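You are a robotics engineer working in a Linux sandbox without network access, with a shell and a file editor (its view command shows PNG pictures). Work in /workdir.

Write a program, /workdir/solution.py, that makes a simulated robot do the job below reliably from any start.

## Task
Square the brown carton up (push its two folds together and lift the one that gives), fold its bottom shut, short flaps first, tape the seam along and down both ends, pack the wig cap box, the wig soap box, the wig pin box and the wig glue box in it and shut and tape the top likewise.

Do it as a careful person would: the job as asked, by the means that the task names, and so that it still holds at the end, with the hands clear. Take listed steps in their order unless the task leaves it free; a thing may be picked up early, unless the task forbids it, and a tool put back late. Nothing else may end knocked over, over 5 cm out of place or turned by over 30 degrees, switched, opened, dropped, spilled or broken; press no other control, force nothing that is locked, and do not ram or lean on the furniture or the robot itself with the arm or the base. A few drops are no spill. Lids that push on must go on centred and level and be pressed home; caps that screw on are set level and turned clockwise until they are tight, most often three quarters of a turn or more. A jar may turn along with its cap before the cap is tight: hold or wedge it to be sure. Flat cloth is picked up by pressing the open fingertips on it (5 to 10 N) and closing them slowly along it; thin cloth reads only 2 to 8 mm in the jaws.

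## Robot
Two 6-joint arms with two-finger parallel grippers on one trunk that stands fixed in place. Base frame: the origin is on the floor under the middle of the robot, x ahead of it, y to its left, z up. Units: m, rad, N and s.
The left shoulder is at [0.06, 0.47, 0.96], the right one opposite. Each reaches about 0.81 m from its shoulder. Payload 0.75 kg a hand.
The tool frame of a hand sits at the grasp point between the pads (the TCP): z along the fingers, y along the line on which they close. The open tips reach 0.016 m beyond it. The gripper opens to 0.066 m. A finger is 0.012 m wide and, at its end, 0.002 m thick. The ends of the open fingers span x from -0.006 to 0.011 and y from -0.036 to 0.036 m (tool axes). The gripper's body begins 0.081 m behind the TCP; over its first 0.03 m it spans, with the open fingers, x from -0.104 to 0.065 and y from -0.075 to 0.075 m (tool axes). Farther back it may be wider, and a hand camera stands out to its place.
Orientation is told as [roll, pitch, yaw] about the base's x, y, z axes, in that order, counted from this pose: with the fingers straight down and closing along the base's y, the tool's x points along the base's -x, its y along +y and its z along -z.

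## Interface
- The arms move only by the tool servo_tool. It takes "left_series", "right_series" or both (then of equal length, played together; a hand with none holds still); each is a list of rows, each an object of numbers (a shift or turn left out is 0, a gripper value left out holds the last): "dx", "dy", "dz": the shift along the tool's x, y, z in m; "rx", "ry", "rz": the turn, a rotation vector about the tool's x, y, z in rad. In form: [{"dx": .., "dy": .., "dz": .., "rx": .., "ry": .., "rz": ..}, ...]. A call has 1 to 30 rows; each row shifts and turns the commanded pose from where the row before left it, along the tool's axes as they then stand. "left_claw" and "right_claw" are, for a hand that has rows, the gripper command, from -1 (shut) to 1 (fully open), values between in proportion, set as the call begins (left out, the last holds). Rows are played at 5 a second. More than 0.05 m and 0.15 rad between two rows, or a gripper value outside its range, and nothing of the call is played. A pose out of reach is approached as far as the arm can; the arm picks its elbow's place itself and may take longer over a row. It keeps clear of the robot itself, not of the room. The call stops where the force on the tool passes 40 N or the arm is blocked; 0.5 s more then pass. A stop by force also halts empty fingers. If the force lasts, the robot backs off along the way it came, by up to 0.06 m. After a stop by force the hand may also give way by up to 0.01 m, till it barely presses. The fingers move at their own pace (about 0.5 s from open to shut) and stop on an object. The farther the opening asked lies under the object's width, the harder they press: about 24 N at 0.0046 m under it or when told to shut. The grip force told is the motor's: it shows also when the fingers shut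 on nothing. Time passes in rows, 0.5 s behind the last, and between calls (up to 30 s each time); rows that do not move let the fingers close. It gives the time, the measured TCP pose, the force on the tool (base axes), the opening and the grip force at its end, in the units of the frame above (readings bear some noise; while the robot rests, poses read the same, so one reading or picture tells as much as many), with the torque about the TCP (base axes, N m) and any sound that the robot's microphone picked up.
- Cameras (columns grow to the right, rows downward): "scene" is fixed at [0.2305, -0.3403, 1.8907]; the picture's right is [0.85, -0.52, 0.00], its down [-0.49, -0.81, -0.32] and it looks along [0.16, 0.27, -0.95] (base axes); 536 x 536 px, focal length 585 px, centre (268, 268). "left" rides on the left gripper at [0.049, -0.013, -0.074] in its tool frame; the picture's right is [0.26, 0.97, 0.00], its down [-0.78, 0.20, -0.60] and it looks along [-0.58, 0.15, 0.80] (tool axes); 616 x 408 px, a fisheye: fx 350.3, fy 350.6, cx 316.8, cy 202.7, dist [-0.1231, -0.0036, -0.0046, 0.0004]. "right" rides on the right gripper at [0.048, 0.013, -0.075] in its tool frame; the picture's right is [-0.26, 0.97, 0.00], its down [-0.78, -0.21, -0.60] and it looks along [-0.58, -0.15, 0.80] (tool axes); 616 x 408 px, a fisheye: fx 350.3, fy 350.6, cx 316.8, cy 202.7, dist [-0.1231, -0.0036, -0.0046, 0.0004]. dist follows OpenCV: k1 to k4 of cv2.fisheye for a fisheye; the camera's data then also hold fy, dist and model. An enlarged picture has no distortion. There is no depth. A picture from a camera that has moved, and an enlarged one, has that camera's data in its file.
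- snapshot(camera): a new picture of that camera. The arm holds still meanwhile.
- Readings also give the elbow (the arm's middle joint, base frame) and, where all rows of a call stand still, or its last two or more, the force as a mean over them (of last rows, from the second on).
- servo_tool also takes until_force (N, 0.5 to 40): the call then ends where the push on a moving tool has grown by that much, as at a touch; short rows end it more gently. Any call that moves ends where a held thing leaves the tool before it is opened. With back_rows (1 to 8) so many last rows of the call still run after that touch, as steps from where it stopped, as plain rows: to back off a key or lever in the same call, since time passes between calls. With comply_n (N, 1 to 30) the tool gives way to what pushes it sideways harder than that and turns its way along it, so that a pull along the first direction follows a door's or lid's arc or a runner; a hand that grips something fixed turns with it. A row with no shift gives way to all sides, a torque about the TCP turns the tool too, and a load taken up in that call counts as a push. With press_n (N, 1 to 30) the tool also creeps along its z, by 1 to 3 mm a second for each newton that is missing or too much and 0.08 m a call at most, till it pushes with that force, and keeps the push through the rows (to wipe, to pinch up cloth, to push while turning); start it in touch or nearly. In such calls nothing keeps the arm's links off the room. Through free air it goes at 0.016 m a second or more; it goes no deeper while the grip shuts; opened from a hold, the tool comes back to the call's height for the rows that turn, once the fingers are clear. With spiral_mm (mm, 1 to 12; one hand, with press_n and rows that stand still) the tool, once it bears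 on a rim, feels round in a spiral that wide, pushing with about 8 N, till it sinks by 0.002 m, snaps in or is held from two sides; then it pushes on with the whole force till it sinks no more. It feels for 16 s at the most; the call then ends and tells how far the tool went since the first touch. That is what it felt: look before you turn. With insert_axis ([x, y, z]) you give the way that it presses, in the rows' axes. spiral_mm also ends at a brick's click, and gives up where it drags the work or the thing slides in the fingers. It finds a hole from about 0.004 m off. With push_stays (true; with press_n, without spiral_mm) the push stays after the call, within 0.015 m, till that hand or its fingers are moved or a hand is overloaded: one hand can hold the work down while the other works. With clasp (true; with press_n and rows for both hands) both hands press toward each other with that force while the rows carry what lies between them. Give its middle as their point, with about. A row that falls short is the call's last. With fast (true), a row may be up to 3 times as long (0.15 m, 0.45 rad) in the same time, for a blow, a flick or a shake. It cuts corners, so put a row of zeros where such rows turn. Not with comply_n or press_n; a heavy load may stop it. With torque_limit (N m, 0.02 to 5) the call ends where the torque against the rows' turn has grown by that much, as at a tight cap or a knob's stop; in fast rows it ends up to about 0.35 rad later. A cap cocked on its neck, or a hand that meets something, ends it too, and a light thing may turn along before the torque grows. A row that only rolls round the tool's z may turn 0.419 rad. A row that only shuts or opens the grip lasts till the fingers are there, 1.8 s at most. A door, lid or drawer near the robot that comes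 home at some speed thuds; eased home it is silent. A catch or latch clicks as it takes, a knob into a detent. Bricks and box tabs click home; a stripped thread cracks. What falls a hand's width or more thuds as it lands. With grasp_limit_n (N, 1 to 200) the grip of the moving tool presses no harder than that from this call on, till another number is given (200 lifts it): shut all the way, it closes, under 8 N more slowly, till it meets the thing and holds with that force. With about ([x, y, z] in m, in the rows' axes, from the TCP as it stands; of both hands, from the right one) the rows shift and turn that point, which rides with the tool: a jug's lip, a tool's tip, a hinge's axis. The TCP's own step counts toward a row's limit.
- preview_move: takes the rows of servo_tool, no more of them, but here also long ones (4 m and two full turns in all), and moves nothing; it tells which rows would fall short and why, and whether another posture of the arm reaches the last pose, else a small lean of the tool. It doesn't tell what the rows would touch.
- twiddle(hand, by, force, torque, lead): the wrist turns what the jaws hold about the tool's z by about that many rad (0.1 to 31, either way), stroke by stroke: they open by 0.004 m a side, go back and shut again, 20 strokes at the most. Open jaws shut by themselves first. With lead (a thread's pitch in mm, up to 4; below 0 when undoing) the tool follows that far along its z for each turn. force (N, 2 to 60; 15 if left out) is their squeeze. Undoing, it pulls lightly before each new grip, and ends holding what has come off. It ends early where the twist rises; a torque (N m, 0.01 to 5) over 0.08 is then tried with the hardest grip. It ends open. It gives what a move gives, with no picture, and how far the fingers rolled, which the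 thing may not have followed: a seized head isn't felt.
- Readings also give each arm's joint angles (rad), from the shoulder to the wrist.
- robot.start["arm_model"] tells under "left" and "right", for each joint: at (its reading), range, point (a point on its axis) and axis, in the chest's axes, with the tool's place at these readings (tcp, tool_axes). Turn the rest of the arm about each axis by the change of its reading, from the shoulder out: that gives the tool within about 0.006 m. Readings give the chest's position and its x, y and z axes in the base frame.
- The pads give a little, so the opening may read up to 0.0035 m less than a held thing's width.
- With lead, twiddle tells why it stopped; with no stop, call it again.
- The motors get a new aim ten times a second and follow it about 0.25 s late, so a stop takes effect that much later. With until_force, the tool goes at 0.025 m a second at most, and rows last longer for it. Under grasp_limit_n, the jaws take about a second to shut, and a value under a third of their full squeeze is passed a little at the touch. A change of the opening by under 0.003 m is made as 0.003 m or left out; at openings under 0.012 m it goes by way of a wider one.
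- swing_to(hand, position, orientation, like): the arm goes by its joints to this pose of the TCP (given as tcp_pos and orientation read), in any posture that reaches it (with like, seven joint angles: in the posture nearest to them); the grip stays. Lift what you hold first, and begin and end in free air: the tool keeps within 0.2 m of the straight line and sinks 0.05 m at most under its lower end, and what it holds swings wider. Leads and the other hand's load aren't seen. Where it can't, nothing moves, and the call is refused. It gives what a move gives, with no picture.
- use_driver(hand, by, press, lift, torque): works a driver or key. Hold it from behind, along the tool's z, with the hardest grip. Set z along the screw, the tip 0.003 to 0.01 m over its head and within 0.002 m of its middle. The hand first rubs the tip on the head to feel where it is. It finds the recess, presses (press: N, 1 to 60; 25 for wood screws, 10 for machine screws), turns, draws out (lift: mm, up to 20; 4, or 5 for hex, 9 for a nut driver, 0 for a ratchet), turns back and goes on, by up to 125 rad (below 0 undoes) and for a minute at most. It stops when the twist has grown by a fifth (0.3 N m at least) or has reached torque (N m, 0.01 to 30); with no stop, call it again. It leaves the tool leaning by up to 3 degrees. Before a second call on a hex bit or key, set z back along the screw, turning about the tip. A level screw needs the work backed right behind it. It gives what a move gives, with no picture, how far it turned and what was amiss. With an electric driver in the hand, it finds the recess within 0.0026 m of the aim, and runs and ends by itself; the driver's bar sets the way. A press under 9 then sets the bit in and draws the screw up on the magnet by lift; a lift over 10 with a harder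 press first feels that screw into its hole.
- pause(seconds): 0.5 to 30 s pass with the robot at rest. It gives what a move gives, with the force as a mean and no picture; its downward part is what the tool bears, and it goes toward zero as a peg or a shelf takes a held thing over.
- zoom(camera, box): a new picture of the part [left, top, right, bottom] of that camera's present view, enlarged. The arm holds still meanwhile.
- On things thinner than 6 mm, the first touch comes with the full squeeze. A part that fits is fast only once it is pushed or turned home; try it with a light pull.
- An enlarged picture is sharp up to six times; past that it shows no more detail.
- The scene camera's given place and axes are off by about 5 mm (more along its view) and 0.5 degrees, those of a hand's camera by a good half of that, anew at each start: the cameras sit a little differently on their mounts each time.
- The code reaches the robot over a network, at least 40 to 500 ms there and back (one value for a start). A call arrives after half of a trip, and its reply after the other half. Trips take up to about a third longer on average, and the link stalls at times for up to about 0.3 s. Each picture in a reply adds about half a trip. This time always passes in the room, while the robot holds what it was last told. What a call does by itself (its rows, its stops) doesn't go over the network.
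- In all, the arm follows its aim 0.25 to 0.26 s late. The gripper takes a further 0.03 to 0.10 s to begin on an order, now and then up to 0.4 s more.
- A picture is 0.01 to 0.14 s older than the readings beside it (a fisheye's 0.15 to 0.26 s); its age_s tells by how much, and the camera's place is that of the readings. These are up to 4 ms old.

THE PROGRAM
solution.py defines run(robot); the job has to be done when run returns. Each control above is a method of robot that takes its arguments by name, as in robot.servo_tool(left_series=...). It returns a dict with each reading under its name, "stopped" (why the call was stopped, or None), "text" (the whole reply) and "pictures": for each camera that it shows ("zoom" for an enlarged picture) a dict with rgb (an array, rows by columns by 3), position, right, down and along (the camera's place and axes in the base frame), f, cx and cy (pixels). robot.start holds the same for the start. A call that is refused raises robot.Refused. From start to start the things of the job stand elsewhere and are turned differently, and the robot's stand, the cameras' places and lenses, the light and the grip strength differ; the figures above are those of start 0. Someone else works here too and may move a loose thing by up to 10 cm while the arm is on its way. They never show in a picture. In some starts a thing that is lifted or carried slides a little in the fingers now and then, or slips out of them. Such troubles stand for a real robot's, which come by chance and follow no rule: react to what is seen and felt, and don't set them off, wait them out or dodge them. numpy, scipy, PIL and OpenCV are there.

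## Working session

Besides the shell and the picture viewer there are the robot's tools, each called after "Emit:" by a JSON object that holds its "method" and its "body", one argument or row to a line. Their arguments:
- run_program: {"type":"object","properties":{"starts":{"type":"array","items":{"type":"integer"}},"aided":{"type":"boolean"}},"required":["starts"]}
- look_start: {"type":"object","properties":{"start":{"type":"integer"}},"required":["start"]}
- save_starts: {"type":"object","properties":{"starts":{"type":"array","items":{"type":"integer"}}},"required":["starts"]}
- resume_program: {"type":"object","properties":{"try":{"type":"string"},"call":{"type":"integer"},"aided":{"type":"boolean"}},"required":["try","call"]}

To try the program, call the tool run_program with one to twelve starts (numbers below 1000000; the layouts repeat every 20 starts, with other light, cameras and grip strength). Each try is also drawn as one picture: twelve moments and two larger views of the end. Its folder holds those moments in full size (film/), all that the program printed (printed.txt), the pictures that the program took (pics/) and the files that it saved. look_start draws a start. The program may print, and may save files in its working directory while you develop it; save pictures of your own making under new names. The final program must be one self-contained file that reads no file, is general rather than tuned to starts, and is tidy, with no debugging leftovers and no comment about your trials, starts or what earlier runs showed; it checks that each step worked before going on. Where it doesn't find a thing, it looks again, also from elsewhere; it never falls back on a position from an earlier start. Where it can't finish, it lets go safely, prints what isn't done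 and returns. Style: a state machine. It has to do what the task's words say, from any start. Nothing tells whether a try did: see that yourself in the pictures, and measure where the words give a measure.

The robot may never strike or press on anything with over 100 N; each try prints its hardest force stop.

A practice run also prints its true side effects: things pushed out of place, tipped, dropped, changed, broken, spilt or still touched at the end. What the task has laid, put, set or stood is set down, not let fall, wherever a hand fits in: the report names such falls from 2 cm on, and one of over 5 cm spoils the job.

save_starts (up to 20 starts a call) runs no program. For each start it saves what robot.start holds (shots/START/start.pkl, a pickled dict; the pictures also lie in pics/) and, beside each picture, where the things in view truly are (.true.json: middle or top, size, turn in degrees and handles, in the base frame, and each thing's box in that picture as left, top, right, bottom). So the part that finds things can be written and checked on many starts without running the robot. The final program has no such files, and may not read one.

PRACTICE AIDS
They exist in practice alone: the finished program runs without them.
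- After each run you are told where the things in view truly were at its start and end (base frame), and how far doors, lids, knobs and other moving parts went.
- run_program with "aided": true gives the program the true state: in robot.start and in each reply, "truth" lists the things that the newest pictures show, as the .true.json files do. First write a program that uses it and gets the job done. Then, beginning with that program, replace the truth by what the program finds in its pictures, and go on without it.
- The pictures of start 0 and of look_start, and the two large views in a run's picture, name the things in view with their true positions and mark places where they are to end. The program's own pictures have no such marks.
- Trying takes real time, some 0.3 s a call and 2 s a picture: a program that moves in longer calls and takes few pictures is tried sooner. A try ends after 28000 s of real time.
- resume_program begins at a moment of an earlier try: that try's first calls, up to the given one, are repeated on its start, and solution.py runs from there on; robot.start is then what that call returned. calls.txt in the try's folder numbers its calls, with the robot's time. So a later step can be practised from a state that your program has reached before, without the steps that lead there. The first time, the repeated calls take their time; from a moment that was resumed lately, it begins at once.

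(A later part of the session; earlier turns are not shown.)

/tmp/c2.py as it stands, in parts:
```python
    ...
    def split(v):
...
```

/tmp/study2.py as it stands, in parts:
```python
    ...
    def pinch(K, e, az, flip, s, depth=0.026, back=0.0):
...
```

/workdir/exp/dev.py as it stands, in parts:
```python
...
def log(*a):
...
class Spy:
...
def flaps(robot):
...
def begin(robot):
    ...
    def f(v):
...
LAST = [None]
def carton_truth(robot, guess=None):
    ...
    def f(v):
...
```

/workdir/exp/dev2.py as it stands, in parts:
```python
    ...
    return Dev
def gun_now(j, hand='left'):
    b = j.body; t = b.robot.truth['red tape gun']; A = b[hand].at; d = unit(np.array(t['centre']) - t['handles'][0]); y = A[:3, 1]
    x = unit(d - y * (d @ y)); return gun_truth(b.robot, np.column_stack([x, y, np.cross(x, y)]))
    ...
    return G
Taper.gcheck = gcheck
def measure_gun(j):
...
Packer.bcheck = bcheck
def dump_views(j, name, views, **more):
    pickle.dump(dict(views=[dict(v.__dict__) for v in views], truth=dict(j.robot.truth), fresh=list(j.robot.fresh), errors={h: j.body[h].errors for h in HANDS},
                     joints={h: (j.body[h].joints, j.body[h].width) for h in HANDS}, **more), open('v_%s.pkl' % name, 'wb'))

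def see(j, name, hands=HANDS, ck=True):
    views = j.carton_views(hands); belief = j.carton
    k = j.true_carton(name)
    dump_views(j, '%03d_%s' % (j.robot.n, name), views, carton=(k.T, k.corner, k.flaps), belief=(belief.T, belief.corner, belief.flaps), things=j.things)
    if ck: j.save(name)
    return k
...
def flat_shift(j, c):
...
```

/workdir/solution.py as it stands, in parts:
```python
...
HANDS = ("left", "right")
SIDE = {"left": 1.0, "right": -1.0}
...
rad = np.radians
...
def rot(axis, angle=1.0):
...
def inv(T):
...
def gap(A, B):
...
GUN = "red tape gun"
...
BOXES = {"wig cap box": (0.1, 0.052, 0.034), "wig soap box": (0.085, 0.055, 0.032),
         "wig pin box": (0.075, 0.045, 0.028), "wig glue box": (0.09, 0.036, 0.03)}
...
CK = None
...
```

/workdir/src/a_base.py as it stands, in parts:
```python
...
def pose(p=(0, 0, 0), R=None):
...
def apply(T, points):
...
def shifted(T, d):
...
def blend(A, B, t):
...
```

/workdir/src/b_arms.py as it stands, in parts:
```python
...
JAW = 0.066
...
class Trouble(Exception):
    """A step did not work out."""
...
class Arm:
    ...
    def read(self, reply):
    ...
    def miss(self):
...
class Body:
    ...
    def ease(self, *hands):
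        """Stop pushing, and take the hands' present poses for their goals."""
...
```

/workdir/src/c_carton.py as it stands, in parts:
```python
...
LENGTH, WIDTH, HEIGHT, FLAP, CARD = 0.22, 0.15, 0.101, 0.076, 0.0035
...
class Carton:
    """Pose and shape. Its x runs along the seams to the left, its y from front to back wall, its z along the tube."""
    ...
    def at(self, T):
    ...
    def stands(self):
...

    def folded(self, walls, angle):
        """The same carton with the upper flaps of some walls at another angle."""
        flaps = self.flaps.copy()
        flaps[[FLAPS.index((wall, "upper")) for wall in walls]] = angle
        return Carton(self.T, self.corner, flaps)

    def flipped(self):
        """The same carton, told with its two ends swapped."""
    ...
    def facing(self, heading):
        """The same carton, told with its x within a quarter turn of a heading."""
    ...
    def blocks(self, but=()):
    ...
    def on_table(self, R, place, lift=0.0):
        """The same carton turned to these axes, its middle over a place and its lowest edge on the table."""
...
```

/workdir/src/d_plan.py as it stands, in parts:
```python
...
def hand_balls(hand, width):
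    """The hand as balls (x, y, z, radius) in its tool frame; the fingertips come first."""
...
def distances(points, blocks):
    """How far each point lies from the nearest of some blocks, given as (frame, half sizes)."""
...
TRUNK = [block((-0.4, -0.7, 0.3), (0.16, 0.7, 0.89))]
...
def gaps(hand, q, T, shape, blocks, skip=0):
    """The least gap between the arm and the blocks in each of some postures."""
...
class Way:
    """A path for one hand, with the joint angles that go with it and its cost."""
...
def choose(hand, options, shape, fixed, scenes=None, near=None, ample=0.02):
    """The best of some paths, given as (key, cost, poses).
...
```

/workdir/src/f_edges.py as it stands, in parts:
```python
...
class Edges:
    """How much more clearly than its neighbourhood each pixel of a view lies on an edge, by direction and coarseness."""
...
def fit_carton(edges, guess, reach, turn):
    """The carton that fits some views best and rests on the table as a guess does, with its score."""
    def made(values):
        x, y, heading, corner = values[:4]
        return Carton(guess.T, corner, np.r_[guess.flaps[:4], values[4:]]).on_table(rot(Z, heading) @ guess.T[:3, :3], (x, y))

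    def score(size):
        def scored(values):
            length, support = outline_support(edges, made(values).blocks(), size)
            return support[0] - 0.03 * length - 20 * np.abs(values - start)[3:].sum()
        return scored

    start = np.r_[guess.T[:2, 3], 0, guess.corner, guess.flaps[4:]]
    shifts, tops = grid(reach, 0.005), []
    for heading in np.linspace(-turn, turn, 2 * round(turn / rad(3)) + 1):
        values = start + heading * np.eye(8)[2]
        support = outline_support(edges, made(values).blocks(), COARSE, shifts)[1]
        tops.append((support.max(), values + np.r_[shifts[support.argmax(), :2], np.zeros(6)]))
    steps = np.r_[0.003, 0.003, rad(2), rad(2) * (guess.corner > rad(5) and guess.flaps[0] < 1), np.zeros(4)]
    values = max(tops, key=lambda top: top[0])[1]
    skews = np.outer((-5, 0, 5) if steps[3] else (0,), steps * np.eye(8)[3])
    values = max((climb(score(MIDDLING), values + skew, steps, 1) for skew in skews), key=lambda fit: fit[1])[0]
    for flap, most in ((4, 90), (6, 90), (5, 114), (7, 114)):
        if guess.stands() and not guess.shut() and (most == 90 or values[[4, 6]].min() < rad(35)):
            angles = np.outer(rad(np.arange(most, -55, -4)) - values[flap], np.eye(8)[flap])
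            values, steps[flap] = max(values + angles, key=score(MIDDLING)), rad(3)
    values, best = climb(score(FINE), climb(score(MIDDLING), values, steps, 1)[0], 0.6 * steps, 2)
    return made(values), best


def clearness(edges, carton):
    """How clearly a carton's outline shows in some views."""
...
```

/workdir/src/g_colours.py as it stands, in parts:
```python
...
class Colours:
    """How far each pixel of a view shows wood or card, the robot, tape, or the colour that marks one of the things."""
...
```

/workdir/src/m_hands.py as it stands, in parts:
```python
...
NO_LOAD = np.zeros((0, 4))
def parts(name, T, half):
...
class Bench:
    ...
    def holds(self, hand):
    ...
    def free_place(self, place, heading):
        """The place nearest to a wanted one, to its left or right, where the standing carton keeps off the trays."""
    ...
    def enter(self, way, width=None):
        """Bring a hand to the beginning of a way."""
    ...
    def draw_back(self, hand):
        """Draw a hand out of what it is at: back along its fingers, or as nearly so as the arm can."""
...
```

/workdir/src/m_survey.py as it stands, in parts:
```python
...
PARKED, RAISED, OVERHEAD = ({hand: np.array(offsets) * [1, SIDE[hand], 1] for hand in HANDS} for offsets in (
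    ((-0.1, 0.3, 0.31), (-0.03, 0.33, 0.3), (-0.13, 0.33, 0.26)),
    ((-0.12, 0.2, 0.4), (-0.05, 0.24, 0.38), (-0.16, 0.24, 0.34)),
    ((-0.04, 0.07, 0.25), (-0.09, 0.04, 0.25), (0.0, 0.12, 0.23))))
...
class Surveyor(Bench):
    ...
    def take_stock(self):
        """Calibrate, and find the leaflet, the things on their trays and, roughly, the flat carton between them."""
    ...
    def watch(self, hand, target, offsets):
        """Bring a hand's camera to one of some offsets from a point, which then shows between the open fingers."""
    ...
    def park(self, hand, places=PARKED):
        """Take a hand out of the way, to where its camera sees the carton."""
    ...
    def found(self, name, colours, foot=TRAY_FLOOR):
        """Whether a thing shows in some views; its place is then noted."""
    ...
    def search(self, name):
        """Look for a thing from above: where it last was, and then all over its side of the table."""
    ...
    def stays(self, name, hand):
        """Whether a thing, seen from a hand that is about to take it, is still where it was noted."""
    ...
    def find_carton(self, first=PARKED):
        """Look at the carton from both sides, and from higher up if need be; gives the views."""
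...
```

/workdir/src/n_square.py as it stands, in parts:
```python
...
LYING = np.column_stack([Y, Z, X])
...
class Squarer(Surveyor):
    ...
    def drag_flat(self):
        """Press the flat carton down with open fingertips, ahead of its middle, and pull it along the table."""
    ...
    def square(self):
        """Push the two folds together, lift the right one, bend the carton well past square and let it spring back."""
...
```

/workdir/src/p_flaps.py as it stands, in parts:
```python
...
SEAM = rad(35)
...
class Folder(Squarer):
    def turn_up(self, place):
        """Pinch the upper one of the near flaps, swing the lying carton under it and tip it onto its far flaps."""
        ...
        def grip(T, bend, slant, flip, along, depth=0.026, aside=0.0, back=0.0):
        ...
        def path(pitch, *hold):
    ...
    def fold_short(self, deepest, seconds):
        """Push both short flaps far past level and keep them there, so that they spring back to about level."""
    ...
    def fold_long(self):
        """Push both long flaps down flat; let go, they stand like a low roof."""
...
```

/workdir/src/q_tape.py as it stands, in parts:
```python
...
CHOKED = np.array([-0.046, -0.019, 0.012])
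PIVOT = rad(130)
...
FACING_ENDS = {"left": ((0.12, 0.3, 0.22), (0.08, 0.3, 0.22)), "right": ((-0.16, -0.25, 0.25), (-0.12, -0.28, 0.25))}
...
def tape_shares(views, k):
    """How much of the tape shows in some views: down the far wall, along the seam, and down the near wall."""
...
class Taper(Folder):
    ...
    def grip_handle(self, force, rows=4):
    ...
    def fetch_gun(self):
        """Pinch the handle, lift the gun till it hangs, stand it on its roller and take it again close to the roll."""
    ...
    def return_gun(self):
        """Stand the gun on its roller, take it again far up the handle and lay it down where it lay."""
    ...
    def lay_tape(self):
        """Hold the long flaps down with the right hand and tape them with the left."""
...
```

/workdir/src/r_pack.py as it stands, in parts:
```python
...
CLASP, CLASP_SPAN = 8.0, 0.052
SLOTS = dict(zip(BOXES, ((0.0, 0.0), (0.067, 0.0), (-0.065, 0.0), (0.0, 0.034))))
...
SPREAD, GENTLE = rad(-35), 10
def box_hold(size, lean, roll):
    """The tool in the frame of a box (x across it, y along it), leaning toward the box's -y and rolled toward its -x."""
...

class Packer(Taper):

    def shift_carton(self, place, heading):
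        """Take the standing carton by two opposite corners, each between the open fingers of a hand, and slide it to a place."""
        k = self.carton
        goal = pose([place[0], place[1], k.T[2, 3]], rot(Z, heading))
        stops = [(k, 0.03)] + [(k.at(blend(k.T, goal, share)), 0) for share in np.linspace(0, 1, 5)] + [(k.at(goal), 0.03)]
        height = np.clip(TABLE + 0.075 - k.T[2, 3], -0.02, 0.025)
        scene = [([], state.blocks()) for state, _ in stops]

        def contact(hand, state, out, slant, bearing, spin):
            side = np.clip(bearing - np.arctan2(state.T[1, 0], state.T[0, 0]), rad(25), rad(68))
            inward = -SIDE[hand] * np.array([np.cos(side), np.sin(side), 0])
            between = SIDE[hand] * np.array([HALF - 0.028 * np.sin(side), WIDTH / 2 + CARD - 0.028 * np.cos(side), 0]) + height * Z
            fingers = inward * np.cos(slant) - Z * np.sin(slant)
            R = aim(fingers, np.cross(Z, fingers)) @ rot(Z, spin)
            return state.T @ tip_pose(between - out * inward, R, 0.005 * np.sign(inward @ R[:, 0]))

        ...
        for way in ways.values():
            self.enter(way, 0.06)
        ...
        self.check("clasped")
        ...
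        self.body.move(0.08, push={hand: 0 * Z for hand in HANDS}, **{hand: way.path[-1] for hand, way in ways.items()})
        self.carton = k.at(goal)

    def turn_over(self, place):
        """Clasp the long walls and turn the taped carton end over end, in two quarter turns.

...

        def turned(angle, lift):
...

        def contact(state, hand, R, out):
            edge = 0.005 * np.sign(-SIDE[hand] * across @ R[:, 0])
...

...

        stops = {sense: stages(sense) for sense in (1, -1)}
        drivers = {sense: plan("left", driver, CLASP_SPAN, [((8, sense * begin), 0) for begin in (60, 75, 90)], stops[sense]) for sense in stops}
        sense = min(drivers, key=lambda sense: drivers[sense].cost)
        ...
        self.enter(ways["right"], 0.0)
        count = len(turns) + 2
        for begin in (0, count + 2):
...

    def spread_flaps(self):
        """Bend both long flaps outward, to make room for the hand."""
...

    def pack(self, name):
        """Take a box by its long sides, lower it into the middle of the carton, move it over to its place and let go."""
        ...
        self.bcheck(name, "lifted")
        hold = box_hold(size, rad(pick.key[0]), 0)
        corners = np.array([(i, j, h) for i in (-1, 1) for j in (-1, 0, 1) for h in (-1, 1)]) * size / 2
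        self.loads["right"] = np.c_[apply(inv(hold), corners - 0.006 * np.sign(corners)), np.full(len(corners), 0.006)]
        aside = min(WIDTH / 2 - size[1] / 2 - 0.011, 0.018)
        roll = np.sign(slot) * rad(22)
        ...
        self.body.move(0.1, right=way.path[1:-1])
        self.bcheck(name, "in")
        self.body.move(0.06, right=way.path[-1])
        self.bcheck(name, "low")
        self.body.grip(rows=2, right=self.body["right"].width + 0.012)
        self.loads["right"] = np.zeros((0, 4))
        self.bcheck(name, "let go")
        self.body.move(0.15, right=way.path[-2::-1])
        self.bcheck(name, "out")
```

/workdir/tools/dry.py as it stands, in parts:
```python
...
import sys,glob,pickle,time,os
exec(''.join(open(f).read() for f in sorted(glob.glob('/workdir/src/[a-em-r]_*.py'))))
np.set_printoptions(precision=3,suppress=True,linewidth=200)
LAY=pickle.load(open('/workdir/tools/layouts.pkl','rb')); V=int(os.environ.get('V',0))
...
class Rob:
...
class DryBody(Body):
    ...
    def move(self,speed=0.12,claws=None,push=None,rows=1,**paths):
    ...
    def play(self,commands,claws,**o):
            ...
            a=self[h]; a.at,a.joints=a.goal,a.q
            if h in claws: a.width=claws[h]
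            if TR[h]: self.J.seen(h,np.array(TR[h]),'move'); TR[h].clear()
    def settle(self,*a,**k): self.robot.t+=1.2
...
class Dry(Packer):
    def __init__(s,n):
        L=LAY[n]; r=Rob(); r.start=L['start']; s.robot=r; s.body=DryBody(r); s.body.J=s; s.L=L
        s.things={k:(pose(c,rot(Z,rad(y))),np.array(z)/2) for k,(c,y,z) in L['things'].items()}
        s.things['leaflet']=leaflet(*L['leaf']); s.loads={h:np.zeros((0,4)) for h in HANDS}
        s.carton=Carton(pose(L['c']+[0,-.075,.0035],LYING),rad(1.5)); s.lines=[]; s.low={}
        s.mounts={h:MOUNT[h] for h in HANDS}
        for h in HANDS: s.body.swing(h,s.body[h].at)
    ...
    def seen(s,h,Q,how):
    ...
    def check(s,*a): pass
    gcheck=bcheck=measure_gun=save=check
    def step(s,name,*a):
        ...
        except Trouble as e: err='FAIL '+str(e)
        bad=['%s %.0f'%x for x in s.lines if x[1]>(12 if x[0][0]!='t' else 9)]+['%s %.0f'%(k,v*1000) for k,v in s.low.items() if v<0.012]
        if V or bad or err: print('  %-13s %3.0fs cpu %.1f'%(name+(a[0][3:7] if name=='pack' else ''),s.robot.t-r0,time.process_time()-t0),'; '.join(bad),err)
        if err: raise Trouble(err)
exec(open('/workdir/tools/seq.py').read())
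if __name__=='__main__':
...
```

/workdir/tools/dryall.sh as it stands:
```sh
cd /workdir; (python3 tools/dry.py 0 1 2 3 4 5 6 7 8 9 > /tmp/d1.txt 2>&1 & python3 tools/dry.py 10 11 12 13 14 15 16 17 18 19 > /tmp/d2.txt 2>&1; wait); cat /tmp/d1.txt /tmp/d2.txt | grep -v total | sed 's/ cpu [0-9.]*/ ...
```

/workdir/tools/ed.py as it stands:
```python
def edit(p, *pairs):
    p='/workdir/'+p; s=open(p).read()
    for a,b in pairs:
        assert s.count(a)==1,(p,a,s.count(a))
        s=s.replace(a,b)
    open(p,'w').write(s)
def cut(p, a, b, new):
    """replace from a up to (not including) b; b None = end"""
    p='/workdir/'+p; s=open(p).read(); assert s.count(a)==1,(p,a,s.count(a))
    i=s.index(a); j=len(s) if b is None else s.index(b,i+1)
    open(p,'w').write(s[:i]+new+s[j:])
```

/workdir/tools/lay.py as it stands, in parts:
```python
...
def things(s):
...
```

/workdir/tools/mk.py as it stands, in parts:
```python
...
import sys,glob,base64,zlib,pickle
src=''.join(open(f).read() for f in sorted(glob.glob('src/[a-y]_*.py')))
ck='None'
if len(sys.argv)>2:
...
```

```bash
cd /workdir; python3 - <<'E'
exec(open('/workdir/tools/ed.py').read())
edit('src/c_carton.py',('''    def folded(self''','''    def floored(self):
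        """Whether the lower end is the closed one."""
        return self.flaps[0] > 1

    def folded(self'''))
edit('src/f_edges.py',("guess.flaps[0] < 1","not guess.floored()"))
edit('src/r_pack.py',
('''        goal = pose([place[0], place[1], k.T[2, 3]], rot(Z, heading))
''','''        lag = np.clip(0.4 * (heading - k.heading()), -rad(6), rad(6))
        goal = pose([place[0], place[1], k.T[2, 3]], rot(Z, heading + lag))
        self.maybe += [k.at(blend(k.T, goal, 0.5)), k.at(goal)]
'''),
("bearing - np.arctan2(state.T[1, 0], state.T[0, 0])","bearing - state.heading()"),
("self.carton = k.at(goal)\n","self.carton = k.at(goal @ pose(R=rot(Z, -lag)))\n"))
cut('src/r_pack.py','    def turn_over','        def contact(state','''    def tip_over(self, place):
        """Clasp the long walls and give the taped carton a quarter turn, on its way from upside down to upright.

        The left fingertips bear head-on, so that they grip and drive; the right one bears aslant, so that it slides.
        """
        k = self.carton
        across, middle = k.T[:3, 1], np.array([0, 0, -0.016])
        turns, lifts = rad([0, 0, 0, 15, 30, 45, 60, 75, 90, 90, 90]), [0, 0, 0.012, 0.018, 0.02, 0.02, 0.02, 0.02, 0.016, 0, 0]

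        def stages(sense):
            return [(k.on_table(k.T[:3, :3] @ rot(Y, sense * turn), k.T[:2, 3] + (place - k.T[:2, 3]) * turn / turns[-1], lift), sense * turn, out)
                    for turn, lift, out in zip(turns, lifts, [0.025] + [0] * 9 + [0.025])]

''')
cut('src/r_pack.py','        stops = {sense: stages','        drivers =','''        stops = {sense: stages(sense) for sense in (1, -1) if sense * k.T[2, 0] < 0.5}
''')
cut('src/r_pack.py','        count = len(turns) + 2','    def spread_flaps','''        turned = stops[sense][-1][0]
        self.maybe.append(turned if k.stands() else turned.flipped().facing(SEAM))

        def run(speed, stretch, push=None):
            self.body.move(speed, push=push, **{hand: way.path[stretch] for hand, way in ways.items()})
            self.check(str(stretch))

        run(0.04, 1, {hand: -SIDE[hand] * CLASP * across for hand in HANDS})
        run(0.1, slice(2, -2))
        run(0.04, -2)
        run(0.08, -1, {hand: 0 * Z for hand in HANDS})
        self.carton = self.maybe[-1]

''')
cut('src/r_pack.py','    def pack(self','        hold = box_hold','''    def pick_box(self, name):
        """Take a box by its long sides and lift it."""
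        size, arm = np.array(BOXES[name])[[1, 0, 2]], self.body["right"]
        width = min(size[0] + 0.022, JAW)
        options = [((lean, roll), ((lean - 18) / 15) ** 2 + (roll / 12) ** 2,
                    [shifted(self.things[name][0] @ pose(R=rot(Z, turn)) @ box_hold(size, rad(lean), rad(roll)), rise * Z) for rise in (0.06, 0)])
                   for turn in rad([90, -90]) for lean in (18, 26, 34) for roll in (-22, -15, -8, 0, 8, 15, 22)]
        self.pick = choose("right", options, hand_balls("right", width), TRUNK + self.carton.blocks(), None, arm.joints)
        self.enter(self.pick, width)
        if not self.stays(name, "right"):
            raise Trouble("the %s has been moved" % name)
        self.body.move(0.08, right=self.pick.path[1])
        self.body.settle("right")
        self.bcheck(name, "down")
        self.body.grip(rows=5, limit=GENTLE, right=0.0)
        if abs(arm.width + 0.001 - size[0]) > 0.006:
            self.body.grip(rows=2, right=width)
            raise Trouble("the fingers aren't on the long sides of the %s" % name)
        del self.things[name]
        corners = box_rim(size)
        self.loads["right"] = np.c_[apply(inv(box_hold(size, rad(self.pick.key[0]), 0)), corners - 0.006 * np.sign(corners)), np.full(len(corners), 0.006)]
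        self.body.move(0.12, right=self.pick.path[0])
        self.bcheck(name, "lifted")

    def release_box(self):
        self.body.grip(rows=2, right=self.body["right"].width + 0.012)
        self.loads["right"] = NO_LOAD

    def return_box(self):
        """Set the held box down where it was taken."""
        self.enter(self.pick)
        self.body.move(0.06, right=shifted(self.pick.path[1], 0.002 * Z))
        self.release_box()
        self.body.move(0.12, right=self.pick.path[0])

    def stow_box(self, name):
        """Lower the held box into the middle of the carton, move it over to its place and let go."""
        size, (slot, level), k, pick = np.array(BOXES[name])[[1, 0, 2]], SLOTS[name], self.carton, self.pick
''')
cut('src/r_pack.py','        hold = box_hold','        aside = min','''        hold, corners = box_hold(size, rad(pick.key[0]), 0), box_rim(size)
''')
edit('src/r_pack.py',
('''        self.body.grip(rows=2, right=self.body["right"].width + 0.012)
        self.loads["right"] = np.zeros((0, 4))
''','''        self.release_box()
'''),
('''        self.bcheck(name, "in")
''','''        self.bcheck(name, "in")
        if np.linalg.norm(self.body["right"].miss()) > 0.012:
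            raise Trouble("the %s has caught on the carton" % name)
'''),
('''class Packer''','''def box_rim(size):
    return np.array([(i, j, h) for i in (-1, 1) for j in (-1, 0, 1) for h in (-1, 1)]) * size / 2


class Packer'''),
('''        self.bcheck(name, "out")
''','''        self.bcheck(name, "out")

    def lies_inside(self, name):
        """Whether a look from above shows a box in the carton."""
        k = self.carton
        self.watch("right", k.T[:3, 3], [(0, -0.04, 0.3), (-0.03, -0.07, 0.3), (0, -0.1, 0.28)])
        if not self.found(name, [Colours(view) for view in self.views("right")], TRAY_FLOOR + SLOTS[name][1]):
            return False
        inside = distances(self.things[name][0][:3, 3], [(k.T, np.array([LENGTH, WIDTH, 2 * HEIGHT]) / 2)]) < 0
        if inside:
            del self.things[name]
        return inside
'''))
E
cat > src/s_job.py <<'E'


# ---------------------------------------------------------------- the job as a state machine

TAPING, PACKING = (0.39, 0.105), (0.39, 0.0)
PATIENCE = {"survey": 2, "look": 45, "drag": 3, "square_up": 4, "stand_up": 3, "shift": 7, "short_flaps": 3, "long_flaps": 3,
            "fetch": 5, "tape": 3, "put_back": 6, "inspect": 6, "turn_over": 6, "spread": 4, "pack": 10, "count": 10,
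            "set_down": 4, "retreat": 12}


class Job(Packer):
    """Each state is a method that does one step and names the next state; a step that fails leads to "retreat"."""

    def __init__(self, robot):
        super().__init__(robot)
        self.taped, self.unpacked, self.visits = 0, list(BOXES), Counter()
        self.state, self.failed, self.gun_astray = "survey", None, False

    def may(self, state):
        return self.visits[state, self.taped] < PATIENCE[state]

    def run(self):
        trouble = None
        while self.state != "done" and self.may(self.state):
            state = self.state
            self.visits[state, self.taped] += 1
            self.entering(state)
            try:
                self.state = getattr(self, state)() or "look"
            except (Trouble, self.robot.Refused) as error:
                trouble, self.failed, self.state = error, state, "retreat"
                self.note("TROUBLE", error)
        if self.state != "done":
            self.give_up(trouble)

    def give_up(self, trouble):
        """Put down what is held, take the hands clear and tell what is left to do."""
        for step in (self.retreat, self.set_down, self.put_back, self.clear_hands):
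            try:
                step()
            except (Trouble, self.robot.Refused) as error:
                trouble = error
        left = ["shutting and taping the bottom"][self.taped:] + ["packing the " + name for name in self.unpacked]
        left += ["shutting and taping the top"] * (self.taped < 2) + ["putting the tape gun back"] * self.gun_astray
        print("Stopped before %r (last trouble: %s). Not done: %s." % (self.state, trouble, ", ".join(left)))

    def clear_hands(self):
        for hand in HANDS if self.carton else ():
            self.park(hand)

    def station(self):
        """The place and heading at which the standing carton is to be worked on next, and how far off it may be."""
        packing = self.carton.floored() and self.unpacked
        place, heading, slack = (PACKING, 0.0, (0.02, rad(10))) if packing else (TAPING, SEAM, (0.018, rad(9)))
        return self.free_place(place, heading), heading, np.array(slack) / (2 if self.failed else 1)

    def next_step(self):
        """The state that the carton, as last seen, calls for."""
        k = self.carton
        if abs(k.T[2, 1]) > 0.9:
            if k.corner < rad(12) and self.flat_shift().any() and self.may("drag"):
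                return "drag"
            return "square_up" if k.corner < rad(76) else "stand_up"
        if not k.stands():
            return "turn_over"
        if self.taped == 2:
            return "done"
        place, heading, slack = self.station()
        if ((np.linalg.norm(k.T[:2, 3] - place), abs(k.heading() - heading)) > slack).any() and self.may("shift"):
            return "shift"
        if self.taped and not k.floored():
            return "turn_over"
        long, short = k.flaps[[4, 6]], k.flaps[[5, 7]]
        if k.floored() and self.unpacked:
            return "spread" if long.max() > rad(-22) and self.may("spread") else "pack"
        if long.min() > rad(40):
            return "fetch"
        if long.max() > rad(14):
            return "spread"
        return "long_flaps" if short.min() > rad(81) else "short_flaps"

    # ---- the states

    def survey(self):
        self.take_stock()

    def look(self):
        self.find_carton()
        state, self.failed = self.next_step(), None
        return state

    def drag(self):
        self.drag_flat()

    def square_up(self):
        self.square()

    def stand_up(self):
        self.turn_up(self.free_place(TAPING, SEAM))

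    def shift(self):
        self.shift_carton(*self.station()[:2])

    def short_flaps(self):
        again = self.visits["short_flaps", self.taped] > 1
        self.fold_short(146 if self.taped else 157, 25 if again else 18 if self.taped else 8)

    def long_flaps(self):
        self.fold_long()

    def fetch(self):
        self.search(GUN)
        if not self.gun_astray:
            self.gun_home = self.things[GUN][0]
        self.fetch_gun()
        self.gun_astray = True
        self.measure_gun()
        if abs(self.pivot - PIVOT) > rad(14) or abs(self.pinch[0] - CHOKED[0]) > 0.018:
            raise Trouble("the gun sits badly in the fingers")
        return "put_back" if self.taped == 2 else "tape"

    def tape(self):
        self.lay_tape()
        return "put_back"

    def put_back(self):
        if self.holds("left"):
            self.measure_gun()
            self.return_gun()
            self.search(GUN)
            far, turn = gap(self.things[GUN][0], self.gun_home)
            self.gun_astray = far > 0.04 or turn > rad(25)
        return "inspect"

    def inspect(self):
        views = self.find_carton(FACING_ENDS)
        if self.carton.stands() and self.carton.shut():
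            shares = tape_shares(views, self.carton)
            self.note("tape", shares)
            if (shares > (0.6, 0.85, 0.6)).all():
                self.taped = 2 if self.carton.floored() else 1
        return "fetch" if self.taped == 2 and self.gun_astray else self.next_step()

    def turn_over(self):
        self.tip_over(self.free_place(TAPING, SEAM) + [0.01, 0])

    def spread(self):
        self.spread_flaps()

    def pack(self):
        name = self.unpacked[0]
        self.search(name)
        self.pick_box(name)
        self.stow_box(name)
        return "count"

    def count(self):
        if self.lies_inside(self.unpacked[0]):
            self.unpacked.pop(0)
        self.follow_carton("left")
        return self.next_step() if self.unpacked else "look"

    def set_down(self):
        if self.holds("right"):
            self.return_box()

    def retreat(self):
        if self.carton is None:
            return "survey"
        self.body.ease(*HANDS)
        boxed = self.holds("right")
        for hand in HANDS:
            if self.holds(hand) and self.body[hand].width < 0.014:
                self.loads[hand] = NO_LOAD
            self.draw_back(hand)
        if self.holds("left"):
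            return "put_back"
        return "set_down" if self.holds("right") else "count" if boxed else "look"


def run(robot):
    Job(robot).run()
E
python3 - <<'E'
exec(open('/workdir/tools/ed.py').read())
open('/workdir/src/m_survey.py','a').write('''
    def follow_carton(self, hand):
        """Check with one parked hand that the carton still stands where it was seen."""
        edges = [Edges(view) for view in self.views(hand)]
        k = fit_carton(edges, self.carton, 0.02, rad(9))[0]
        self.kcheck([e.view for e in edges], k, clearness(edges, k), [])
        if clearness(edges, k) < 0.06 or gap(k.T, self.carton.T)[0] > 0.008:
            self.find_carton()
''')
E
cat > exp/devj.py <<'E'
# dev wrapper for the state machine: logs against the truth when aided, dumps views, checkpoints at each state
I_ = lambda v: ','.join('%d' % round(x) for x in v)
class DevJob(Job):
    def __init__(self, robot):
        b, extra = begin(robot)
        Job.__init__(self, b.robot) if CK is None else None
        self.robot, self.body = b.robot, b
        if extra:
            state = dict(extra); LAST[0] = Carton(state.pop('LAST'))
            for k, v in state.items():
                if k in ('carton',): v = v and Carton(*v)
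                if k == 'maybe': v = [Carton(*x) for x in v]
                if k == 'pick': w = Way.__new__(Way); w.__dict__.update(v); v = w
                setattr(self, k, v)
            self.visits[self.state, self.taped] -= 1
    def note(self, *w): log('   ', *w)
    def aided(self): return bool(self.robot.truth)
    def entering(self, state):
        log('STATE %s [%d t%.0f]' % (state, self.robot.n, self.robot.t))
        s = {k: v for k, v in self.__dict__.items() if k not in ('robot', 'body')}; pk = lambda c: (c.T, c.corner, c.flaps)
        if self.carton is not None: s['carton'] = pk(self.carton)
        s['maybe'] = [pk(c) for c in self.maybe]
        if 'pick' in s: s['pick'] = dict(s['pick'].__dict__)
        pickle.dump(dict(n=self.robot.n, arms={h: self.body[h].__dict__ for h in HANDS}, scene={k: v for k, v in SCENE.items() if k != 'rgb'}, extra=dict(s, LAST=LAST[0].T if LAST[0] is not None else pose()), truth=self.robot.truth), open('ck_%d.pkl' % self.robot.n, 'wb'))
    def hands(self, tag):
        b = self.body
        return '[%d t%.0f] %s ' % (self.robot.n, self.robot.t, tag) + ' '.join('%s m %s w%.0f' % (h[0].upper(), I_(b[h].miss() * 1000), b[h].width * 1000) for h in HANDS if b[h].goal is not None)
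    def truek(self, near):
        if not any(k in self.robot.fresh for k in ('left wall', 'right wall', 'back wall')) or sum('flap' in k or 'wall' in k for k in self.robot.fresh) < 3: return None
        Ts = [near.T] + ([LAST[0].T] if LAST[0] is not None else [])
        cands = [T @ np.diag(d) for T in Ts for d in ([1., 1, 1, 1], [1., -1, -1, 1], [-1., -1, 1, 1], [-1., 1, -1, 1])]
        k = LAST[0] = min((carton_truth(self.robot, T) for T in cands), key=lambda c: c.err); err = k.err
        if k.T[:3, 2] @ near.T[:3, 2] < 0: k = k.flipped()
        if k.T[:3, 0] @ near.T[:3, 0] < 0: k = Carton(k.T @ np.diag([-1., -1, 1, 1]), k.corner, k.flaps[[2, 3, 0, 1, 6, 7, 4, 5]])
        k.err = err
        return k
    def kstr(self, k):
        return '%s az%.0f ez %s co%.0f fl %s' % (I_(k.T[:3, 3] * 1000), np.degrees(np.arctan2(-k.T[0, 1], k.T[1, 1]) if abs(k.T[2, 0]) > .7 else k.heading()), I_(k.T[:3, 2] * 10), np.degrees(k.corner), I_(np.degrees(k.flaps[4:])))
    def check(self, tag):
        k = self.truek(self.carton) if self.aided() else None
        log('  ' + self.hands(tag), '| true ' + self.kstr(k) if k else '')
    def dump(self, name, views, **more):
        if DUMP: dump_views(self, '%03d_%s' % (self.robot.n, name) if name != 'cal' else name, views, **more)
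    def kcheck(self, views, k, q, fits):
        t = self.truek(k) if self.aided() else None
        log('  SEEN', self.kstr(k), 'q%.2f' % q, I_(sorted((f[1] for f in fits), reverse=True)[:4]), '| true ' + self.kstr(t) if t else '')
        pk = lambda c: (c.T, c.corner, c.flaps)
        self.dump('look', views, carton=pk(t or k), belief=pk(self.carton), seen=pk(k), maybe=[pk(c) for c in self.maybe])
    def tcheck(self, name, T, q, colours):
        t = self.robot.fresh.get(name) or self.robot.truth.get(name)
        log('  FOUND', name, I_(T[:3, 3] * 1000), 'y%.0f q%.2f' % (np.degrees(np.arctan2(T[1, 0], T[0, 0])), q), '| true %s y%s t%s' % (I_(np.array(t['centre']) * 1000), t['yaw'], t.get('tilt')) if t else '')
        if len(colours) < 3: self.dump(name.split()[1], [c.view for c in colours], name_=name, T=T)
    def hcheck(self, views, values, q):
        log('  HELD', I_(values[:3] * 1000), I_(np.degrees(values[3:])), 'q%.2f' % q); self.dump('held', views, tool=self.body['left'].at); self.gcheck('held')
    def gcheck(self, tag):
        if self.aided() and 'red tape gun' in self.robot.truth: gcheck(self, tag)
        else: log('  ' + self.hands(tag))
    def bcheck(self, name, tag):
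        t = self.robot.truth.get(name)
        log('  ' + self.hands(tag), '| %s in carton %s in tool %s yaw %s tilt %s' % ('' if name in self.robot.fresh else 'OLD', I_(apply(inv(self.carton.T), t['centre']) * 1000), I_(apply(inv(self.body['right'].at), t['centre']) * 1000), t['yaw'], t.get('tilt')) if t else '')
    def may(self, state):
        return Job.may(self, state) and not (STOP and STOP(self, state))
    def give_up(self, trouble):
        log('GIVE UP', self.state, trouble)
        if not (STOP and STOP(self, self.state)): Job.give_up(self, trouble)
def run(robot):
    j = DevJob(robot)
    try: j.run()
    except Exception as e:
        import traceback; log(traceback.format_exc()); print('FAILED', repr(e))
    log('END', j.state, 'taped', j.taped, j.unpacked, 't%.0f' % j.robot.t); print('END', j.state, j.taped, len(j.unpacked))
DUMP, STOP = True, None
E
python3 - <<'E'
s=open('/workdir/exp/dev2.py').read()
keep=s[s.index('def gun_now'):s.index('Taper.gcheck = gcheck')]+s[s.index('def dump_views'):s.index('def see(')]
open('/workdir/exp/dev2.py','w').write(keep+open('/workdir/exp/devj.py').read())
import os; os.remove('/workdir/exp/devj.py')
s=open('/workdir/tools/mk.py').read()
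s=s.replace("src=''.join(open(f).read() for f in sorted(glob.glob('src/[a-y]_*.py')))","src=''.join(open(f).read() for f in sorted(glob.glob('src/[a-y]_*.py')))\nsrc=src[:src.index('def run(robot):')]")
open('/workdir/tools/mk.py','w').write(s)
s=open('/workdir/tools/dry.py').read()
s=s.replace("src/[a-em-r]_*.py","src/[a-r]_*.py").replace("    gcheck=bcheck=measure_gun=save=check","    gcheck=bcheck=check\n    def stays(s,*a): return True\n    def grip_handle(s,*a): s.body['left'].width=0.0217\n    def views(s,*h): return []")
s=s.replace("s.lines=[]; s.low={}\n        s.mounts","s.lines=[]; s.low={}; s.maybe=[]\n        s.mounts")
s=s.replace("            if h in claws: a.width=claws[h]","            if h in claws: a.width=max(claws[h],self.J.between.get(h,0))")
s=s.replace("L=LAY[n]; r=Rob()","s.between={}; L=LAY[n]; r=Rob()")
open('/workdir/tools/dry.py','w').write(s)
open('/workdir/tools/seq.py','w').write('''fit_hold=lambda c,t:(np.r_[CHOKED,PIVOT,0],1)
class _V: pass
Dry.views=lambda s,*h:[_V()]; Colours=lambda v:v
Dry.hcheck=Dry.check
def sequence(j):
    tape=j.free_place([0.39,0.105],SEAM); pk=j.free_place([0.39,0.0],0)
    def look(p=PARKED): j.step("park","left",p); j.step("park","right",p)
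    def step(*a): j.step(*a); look()
    d=j.flat_shift(); print('  tape',tape,'pack',pk,'drag',d[:2]); look()
    if d.any(): step('drag_flat')
    step("square")
    j.between={h:0.003 for h in HANDS}; step('turn_up',tape); j.between={}
    def shut(deep):
        step('fold_short',deep,8); step('fold_long')
        j.gun_home=j.things[GUN][0]; j.step('watch','left',j.gun_home[:3,3],OVERHEAD['left']*1.2)
        j.step('fetch_gun'); j.step('measure_gun'); j.step('lay_tape'); j.step('measure_gun'); j.step('return_gun')
        j.step('watch','left',j.gun_home[:3,3],OVERHEAD['left']*1.2); look(FACING_ENDS)
    shut(157)
    step('tip_over',tape+[0.01,0]); step('tip_over',tape+[0.01,0])
    step('shift_carton',pk,rad(0)); step('spread_flaps')
    for name in BOXES:
        j.step('watch','right',j.things[name][0][:3,3],OVERHEAD['right']); j.between={'right':BOXES[name][1]}
        j.step('pick_box',name); j.step('stow_box',name); j.between={}
        j.step('watch','right',j.carton.T[:3,3],[(0, -0.04, 0.3), (-0.03, -0.07, 0.3), (0, -0.1, 0.28)])
    look(); step('shift_carton',tape,SEAM)
    shut(146)
''')
E
sed -i "s/(a\[0\]\[3:7\] if name=='pack' else '')/(a[0][3:7] if name.endswith('_box') else '')/" tools/dry.py
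python3 tools/dry.py 9
```

```text
layout 9 [0.4   0.165]
  tape [0.39  0.105] pack [0.39 0.  ] drag [0. 0.]
  square         48s cpu 0.4 l:red tape gun 7 
  fetch_gun      17s cpu 0.1 l:red tape gun 11; l:trunk -58 
  return_gun     17s cpu 0.1 l:red tape gun 10 
  park            9s cpu 0.2 l:trunk 3 
  park            5s cpu 0.3 r:trunk 9 
  spread_flaps   15s cpu 0.3 arms -0 
  pick_box cap   10s cpu 0.1 r:wig cap box 3; r:wig soap box 11 
  pick_box soa    9s cpu 0.1 r:wig soap box 2 
  pick_box pin    9s cpu 0.1 r:wig pin box 7; r:wig glue box 10 
  pick_box glu    9s cpu 0.1 r:wig glue box 8 
  fetch_gun      17s cpu 0.1 l:red tape gun 11; l:trunk -58 
  return_gun     17s cpu 0.1 l:red tape gun 10 
  total 713 s, cpu 12
```

```bash
cd /workdir; python3 - <<'E'
s=open('/workdir/tools/dry.py').read()
s=s.replace("for k,v in s.low.items() if v<0.012]","for k,v in s.low.items() if v<0.004 and not (name=='fetch_gun' and 'trunk' in k) and not (name=='pick_box' and 'wig' in k)]")
open('/workdir/tools/dry.py','w').write(s)
E
time bash tools/dryall.sh | grep -v "spread_flaps.*arms -\?[0-3] *$"
```

```text
layout 0 [0.5 0.165]
 tape [0.39 0.105] pack [0.39 0. ] drag [-0.075 0. ]
 park 9s l:trunk 3 
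layout 1 [0.35 0.165]
 tape [0.39 0.105] pack [0.39 0. ] drag [ 0.045 -0.01 ]
 square 47s L 19; l:red tape gun -10 
 return_gun 17s l:trunk -15 
 park 9s l:trunk 3 
 return_gun 17s l:trunk -15 
layout 2 [0.5 0.065]
 tape [0.39 0.089] pack [0.39 0. ] drag [-0.075 0. ]
 square 49s l:red tape gun -3 
 park 9s l:trunk 4 
layout 3 [0.5 0.265]
 tape [0.39 0.129] pack [0.39 0.08] drag [-0.075 0.03 ]
 turn_up 0s L 158 FAIL the left hand can't get at its work
layout 4 [0.45 0.215]
 tape [0.39 0.105] pack [0.39 0.004] drag [-0.025 0. ]
 park 9s l:trunk 3 
layout 5 [0.45 0.165]
 tape [0.39 0.105] pack [0.39 0. ] drag [-0.025 0. ]
 square 49s l:red tape gun 1 
 park 9s l:trunk 3 
layout 6 [0.35 0.265]
 tape [0.39 0.109] pack [0.39 0.06] drag [0.045 0.01 ]
 turn_up 0s R 115 FAIL the right hand can't get at its work
layout 7 [0.45 0.165]
 tape [0.39 0.105] pack [0.39 0. ] drag [-0.025 0. ]
 square 49s l:red tape gun 1 
 park 9s l:trunk 3 
layout 8 [0.45 0.215]
 tape [0.39 0.105] pack [0.39 0. ] drag [-0.025 0. ]
 park 9s l:trunk 3 
layout 9 [0.4 0.165]
 tape [0.39 0.105] pack [0.39 0. ] drag [0. 0.]
 park 9s l:trunk 3 
layout 10 [0.35 0.165]
 tape [0.39 0.105] pack [0.39 0. ] drag [0.045 0.03 ]
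 return_gun 17s l:trunk -15 
 park 9s l:trunk 3 
 return_gun 17s l:trunk -15 
layout 11 [0.5 0.215]
 tape [0.39 0.105] pack [0.39 0. ] drag [-0.075 0. ]
 park 9s l:trunk 3 
layout 12 [0.4 0.165]
 tape [0.39 0.105] pack [0.39 0. ] drag [0. 0.01]
 square 47s l:red tape gun 1 
 park 9s l:trunk 3 
layout 13 [0.35 0.165]
 tape [0.39 0.105] pack [0.39 0. ] drag [ 0.045 -0.01 ]
 square 47s L 19; l:red tape gun -10 
 return_gun 17s l:trunk -15 
 park 9s l:trunk 3 
 return_gun 17s l:trunk -15 
layout 14 [0.5 0.115]
 tape [0.39 0.105] pack [0.39 0. ] drag [-0.075 0.025]
 park 9s l:trunk 3 
layout 15 [0.5 0.115]
 tape [0.39 0.105] pack [0.39 0. ] drag [-0.075 0. ]
 square 47s l:red tape gun 1 
 park 9s l:trunk 3 
layout 16 [0.4 0.215]
 tape [0.39 0.105] pack [0.39 0.012] drag [0. 0.]
 park 9s l:trunk 3 
layout 17 [0.35 0.165]
 tape [0.39 0.105] pack [0.39 0. ] drag [ 0.045 -0.005]
 square 47s L 20; l:red tape gun -11 
 return_gun 17s l:trunk -13 
 park 9s l:trunk 3 
 return_gun 17s l:trunk -13 
layout 18 [0.5 0.115]
 tape [0.39 0.105] pack [0.39 0. ] drag [-0.075 0.035]
 square 48s l:red tape gun 1 
 park 9s l:trunk 3 
layout 19 [0.35 0.165]
 tape [0.39 0.105] pack [0.39 0. ] drag [0.045 0. ]
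 return_gun 17s l:trunk -15 
 park 9s l:trunk 3 
 return_gun 17s l:trunk -15 
real	2m4.548s
user	3m45.833s
sys	0m0.144s
```

```bash
cd /workdir; V=1 python3 tools/dry.py 9 | grep -B7 -A1 "l:trunk 3" | cut -c1-170; cat > /tmp/a.py <<'E'
import sys; sys.argv=['x']; __name__='m'
exec(open('/workdir/tools/dry.py').read())
def stop(s,way,width=None): s.ways.append(way); 
for n in (1,2):
    j=Dry(n); d=j.flat_shift(); j.carton=j.carton.at(shifted(j.carton.T,d)); j.ways=[]
    Dry.enter=lambda s,way,width=None:(s.ways.append(way), (_ for _ in ()).throw(Trouble('x')))
    try: j.square()
    except Trouble: pass
    w=j.ways[0]; print(n,w.key,(gaps('left',w.q,np.array(w.path),hand_balls('left',0),parts(GUN,*j.things[GUN]))*1000).round())
j=Dry(3); j.things.pop('order tray'); Dry.arm=lambda s,h:[]
for y in (0.065,0.09,0.11,0.13,0.15):
    row=[]
    for x in (0.37,0.39,0.41,0.43,0.46):
        j.carton=Carton(pose()).on_table(LYING,(x,y)); j.ways=[]
        try: j.turn_up(np.array([0.39,0.129]))
        except Trouble: pass
        w=j.ways[0]; row.append('%s%3.0f'%(w.hand[0],w.cost))
    print(y,row)
E
python3 /tmp/a.py
```

```text
      left (8, -90) cost 4.9 gap 9 graze 34 [-0.4   0.7   2.55  0.7  -1.65 -1.5 ] [-0.59  0.8   2.57  0.37 -1.65  0.08]
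      travel left 1.5 2
      right (35, -24, 180) cost 2.7 gap 33 graze 17 [0.63 0.93 1.05 1.09 1.   1.45] [0.63 0.95 1.17 1.18 0.94 1.29]
      travel right 1.5 2
  tip_over       17s cpu 0.3  
      left (0, 180) cost 0.7 gap 134 graze inf [-0.18 -0.79  2.59  2.31 -0.58  0.31] [-0.18 -0.79  2.59  2.31 -0.58  0.31]
      travel left 7.1 2
  park            9s cpu 0.2 l:trunk 3 
      right (0, 60) cost 0.2 gap 153 graze inf [ 0.49 -0.04  2.14  1.43  1.    0.36] [ 0.49 -0.04  2.14  1.43  1.    0.36]
1 (35, 1, 0) [ 18.  -9.   5.   5.  10.  15.  28.  44.  56.  57.  75. 104. 129. 136. 104.  70.  55.  38.  30.  27.]
2 (15, -1, 0) [57. 31. 27. 27. 23. 19. 17. 13. 11. 16. 40. 71. 93. 99. 71. 35.  9.  0.  2. 35.]
0.065 ['r 15', 'r 13', 'r 10', 'r 12', 'r118']
0.09 ['r117', 'r119', 'r122', 'r127', 'r140']
0.11 ['r132', 'r137', 'r147', 'r157', 'l158']
0.13 ['r162', 'r161', 'l159', 'l158', 'l158']
0.15 ['l166', 'l163', 'l159', 'l158', 'l158']
```

```bash
cd /workdir; cat > /tmp/a.py <<'E'
import sys; sys.argv=['x']; __name__='m'
exec(open('/workdir/tools/dry.py').read())
Dry.enter=lambda s,way,width=None:(s.ways.append(way), (_ for _ in ()).throw(Trouble('x')))
j=Dry(3); j.things.pop('order tray'); Dry.arm=lambda s,h:[]
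_c=choose; got={}
def choose(hand,options,*a):
    got[hand]=options; w=_c(hand,options,*a); got['w'+hand]=w; return w
for x,y in ((0.41,0.065),(0.41,0.11)):
    j.carton=Carton(pose()).on_table(LYING,(x,y)); j.ways=[]
    try: j.turn_up(np.array([0.39,0.129]))
    except Trouble: pass
    for h in HANDS:
        w=got['w'+h]; print(x,y,h,np.degrees(w.key[:2]),w.key[2:],round(w.cost,1),round(w.gap*1000)); print(w.q[[0,1,2,5,9,12,13]].round(2))
E
python3 /tmp/a.py
```

```text
0.41 0.065 left [ 20. -45.] (-1, 0.04) 161.6 10
[[-1.44  1.    0.94 -2.1  -2.08 -0.34]
 [-1.35  0.89  1.21 -2.11 -1.93 -0.45]
 [-1.36  0.86  1.22 -2.11 -1.95 -0.44]
 [-1.18  0.19  1.74 -2.18 -1.54  0.31]
 [-1.04  0.33  1.33 -2.36 -1.59  1.47]
 [-1.03  0.85  0.72 -2.36 -1.69  1.59]
 [-1.1   1.04  0.19 -2.29 -1.97  1.79]]
0.41 0.065 right [ 30. -45.] (-1, -0.04) 9.9 11
[[ 1.28  0.26  2.25 -2.46  0.66  1.55]
 [ 1.22  0.43  2.05 -2.53  0.62  1.57]
 [ 1.22  0.36  2.04 -2.46  0.56  1.49]
 [ 1.31  0.57  1.09 -0.75  0.8   0.24]
 [ 1.26  0.65  0.8  -0.49  1.06  0.76]
 [ 1.07  0.44  1.43 -0.49  0.57  0.81]
 [ 1.1   0.27  1.54 -0.49  0.64  0.82]]
0.41 0.11 left [ 20. -45.] (1, 0) 159.2 10
[[-1.44  0.97  0.98  1.03  2.07 -0.36]
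 [-1.35  0.87  1.24  1.02  1.92 -0.47]
 [-1.36  0.84  1.25  1.02  1.94 -0.45]
 [-1.23  0.2   1.72  0.94  1.58  0.29]
 [-1.13  0.35  1.3   0.77  1.66  1.42]
 [-1.1   0.87  0.66  0.78  1.75  1.56]
 [-1.17  1.04  0.15  0.85  2.01  1.74]]
0.41 0.11 right [ 38. -45.] (1, -0.04) 147.5 20
[[ 1.28  0.32  2.05  0.83 -0.46  1.47]
 [ 1.23  0.5   1.85  0.79 -0.42  1.48]
 [ 1.22  0.42  1.83  0.96 -0.35  1.29]
 [ 1.29  0.67  0.88  2.54 -0.87  0.15]
 [ 1.26  0.65  0.8   2.66 -1.06  0.76]
 [ 1.07  0.44  1.43  2.65 -0.57  0.81]
 [ 1.1   0.27  1.54  2.65 -0.64  0.82]]
```

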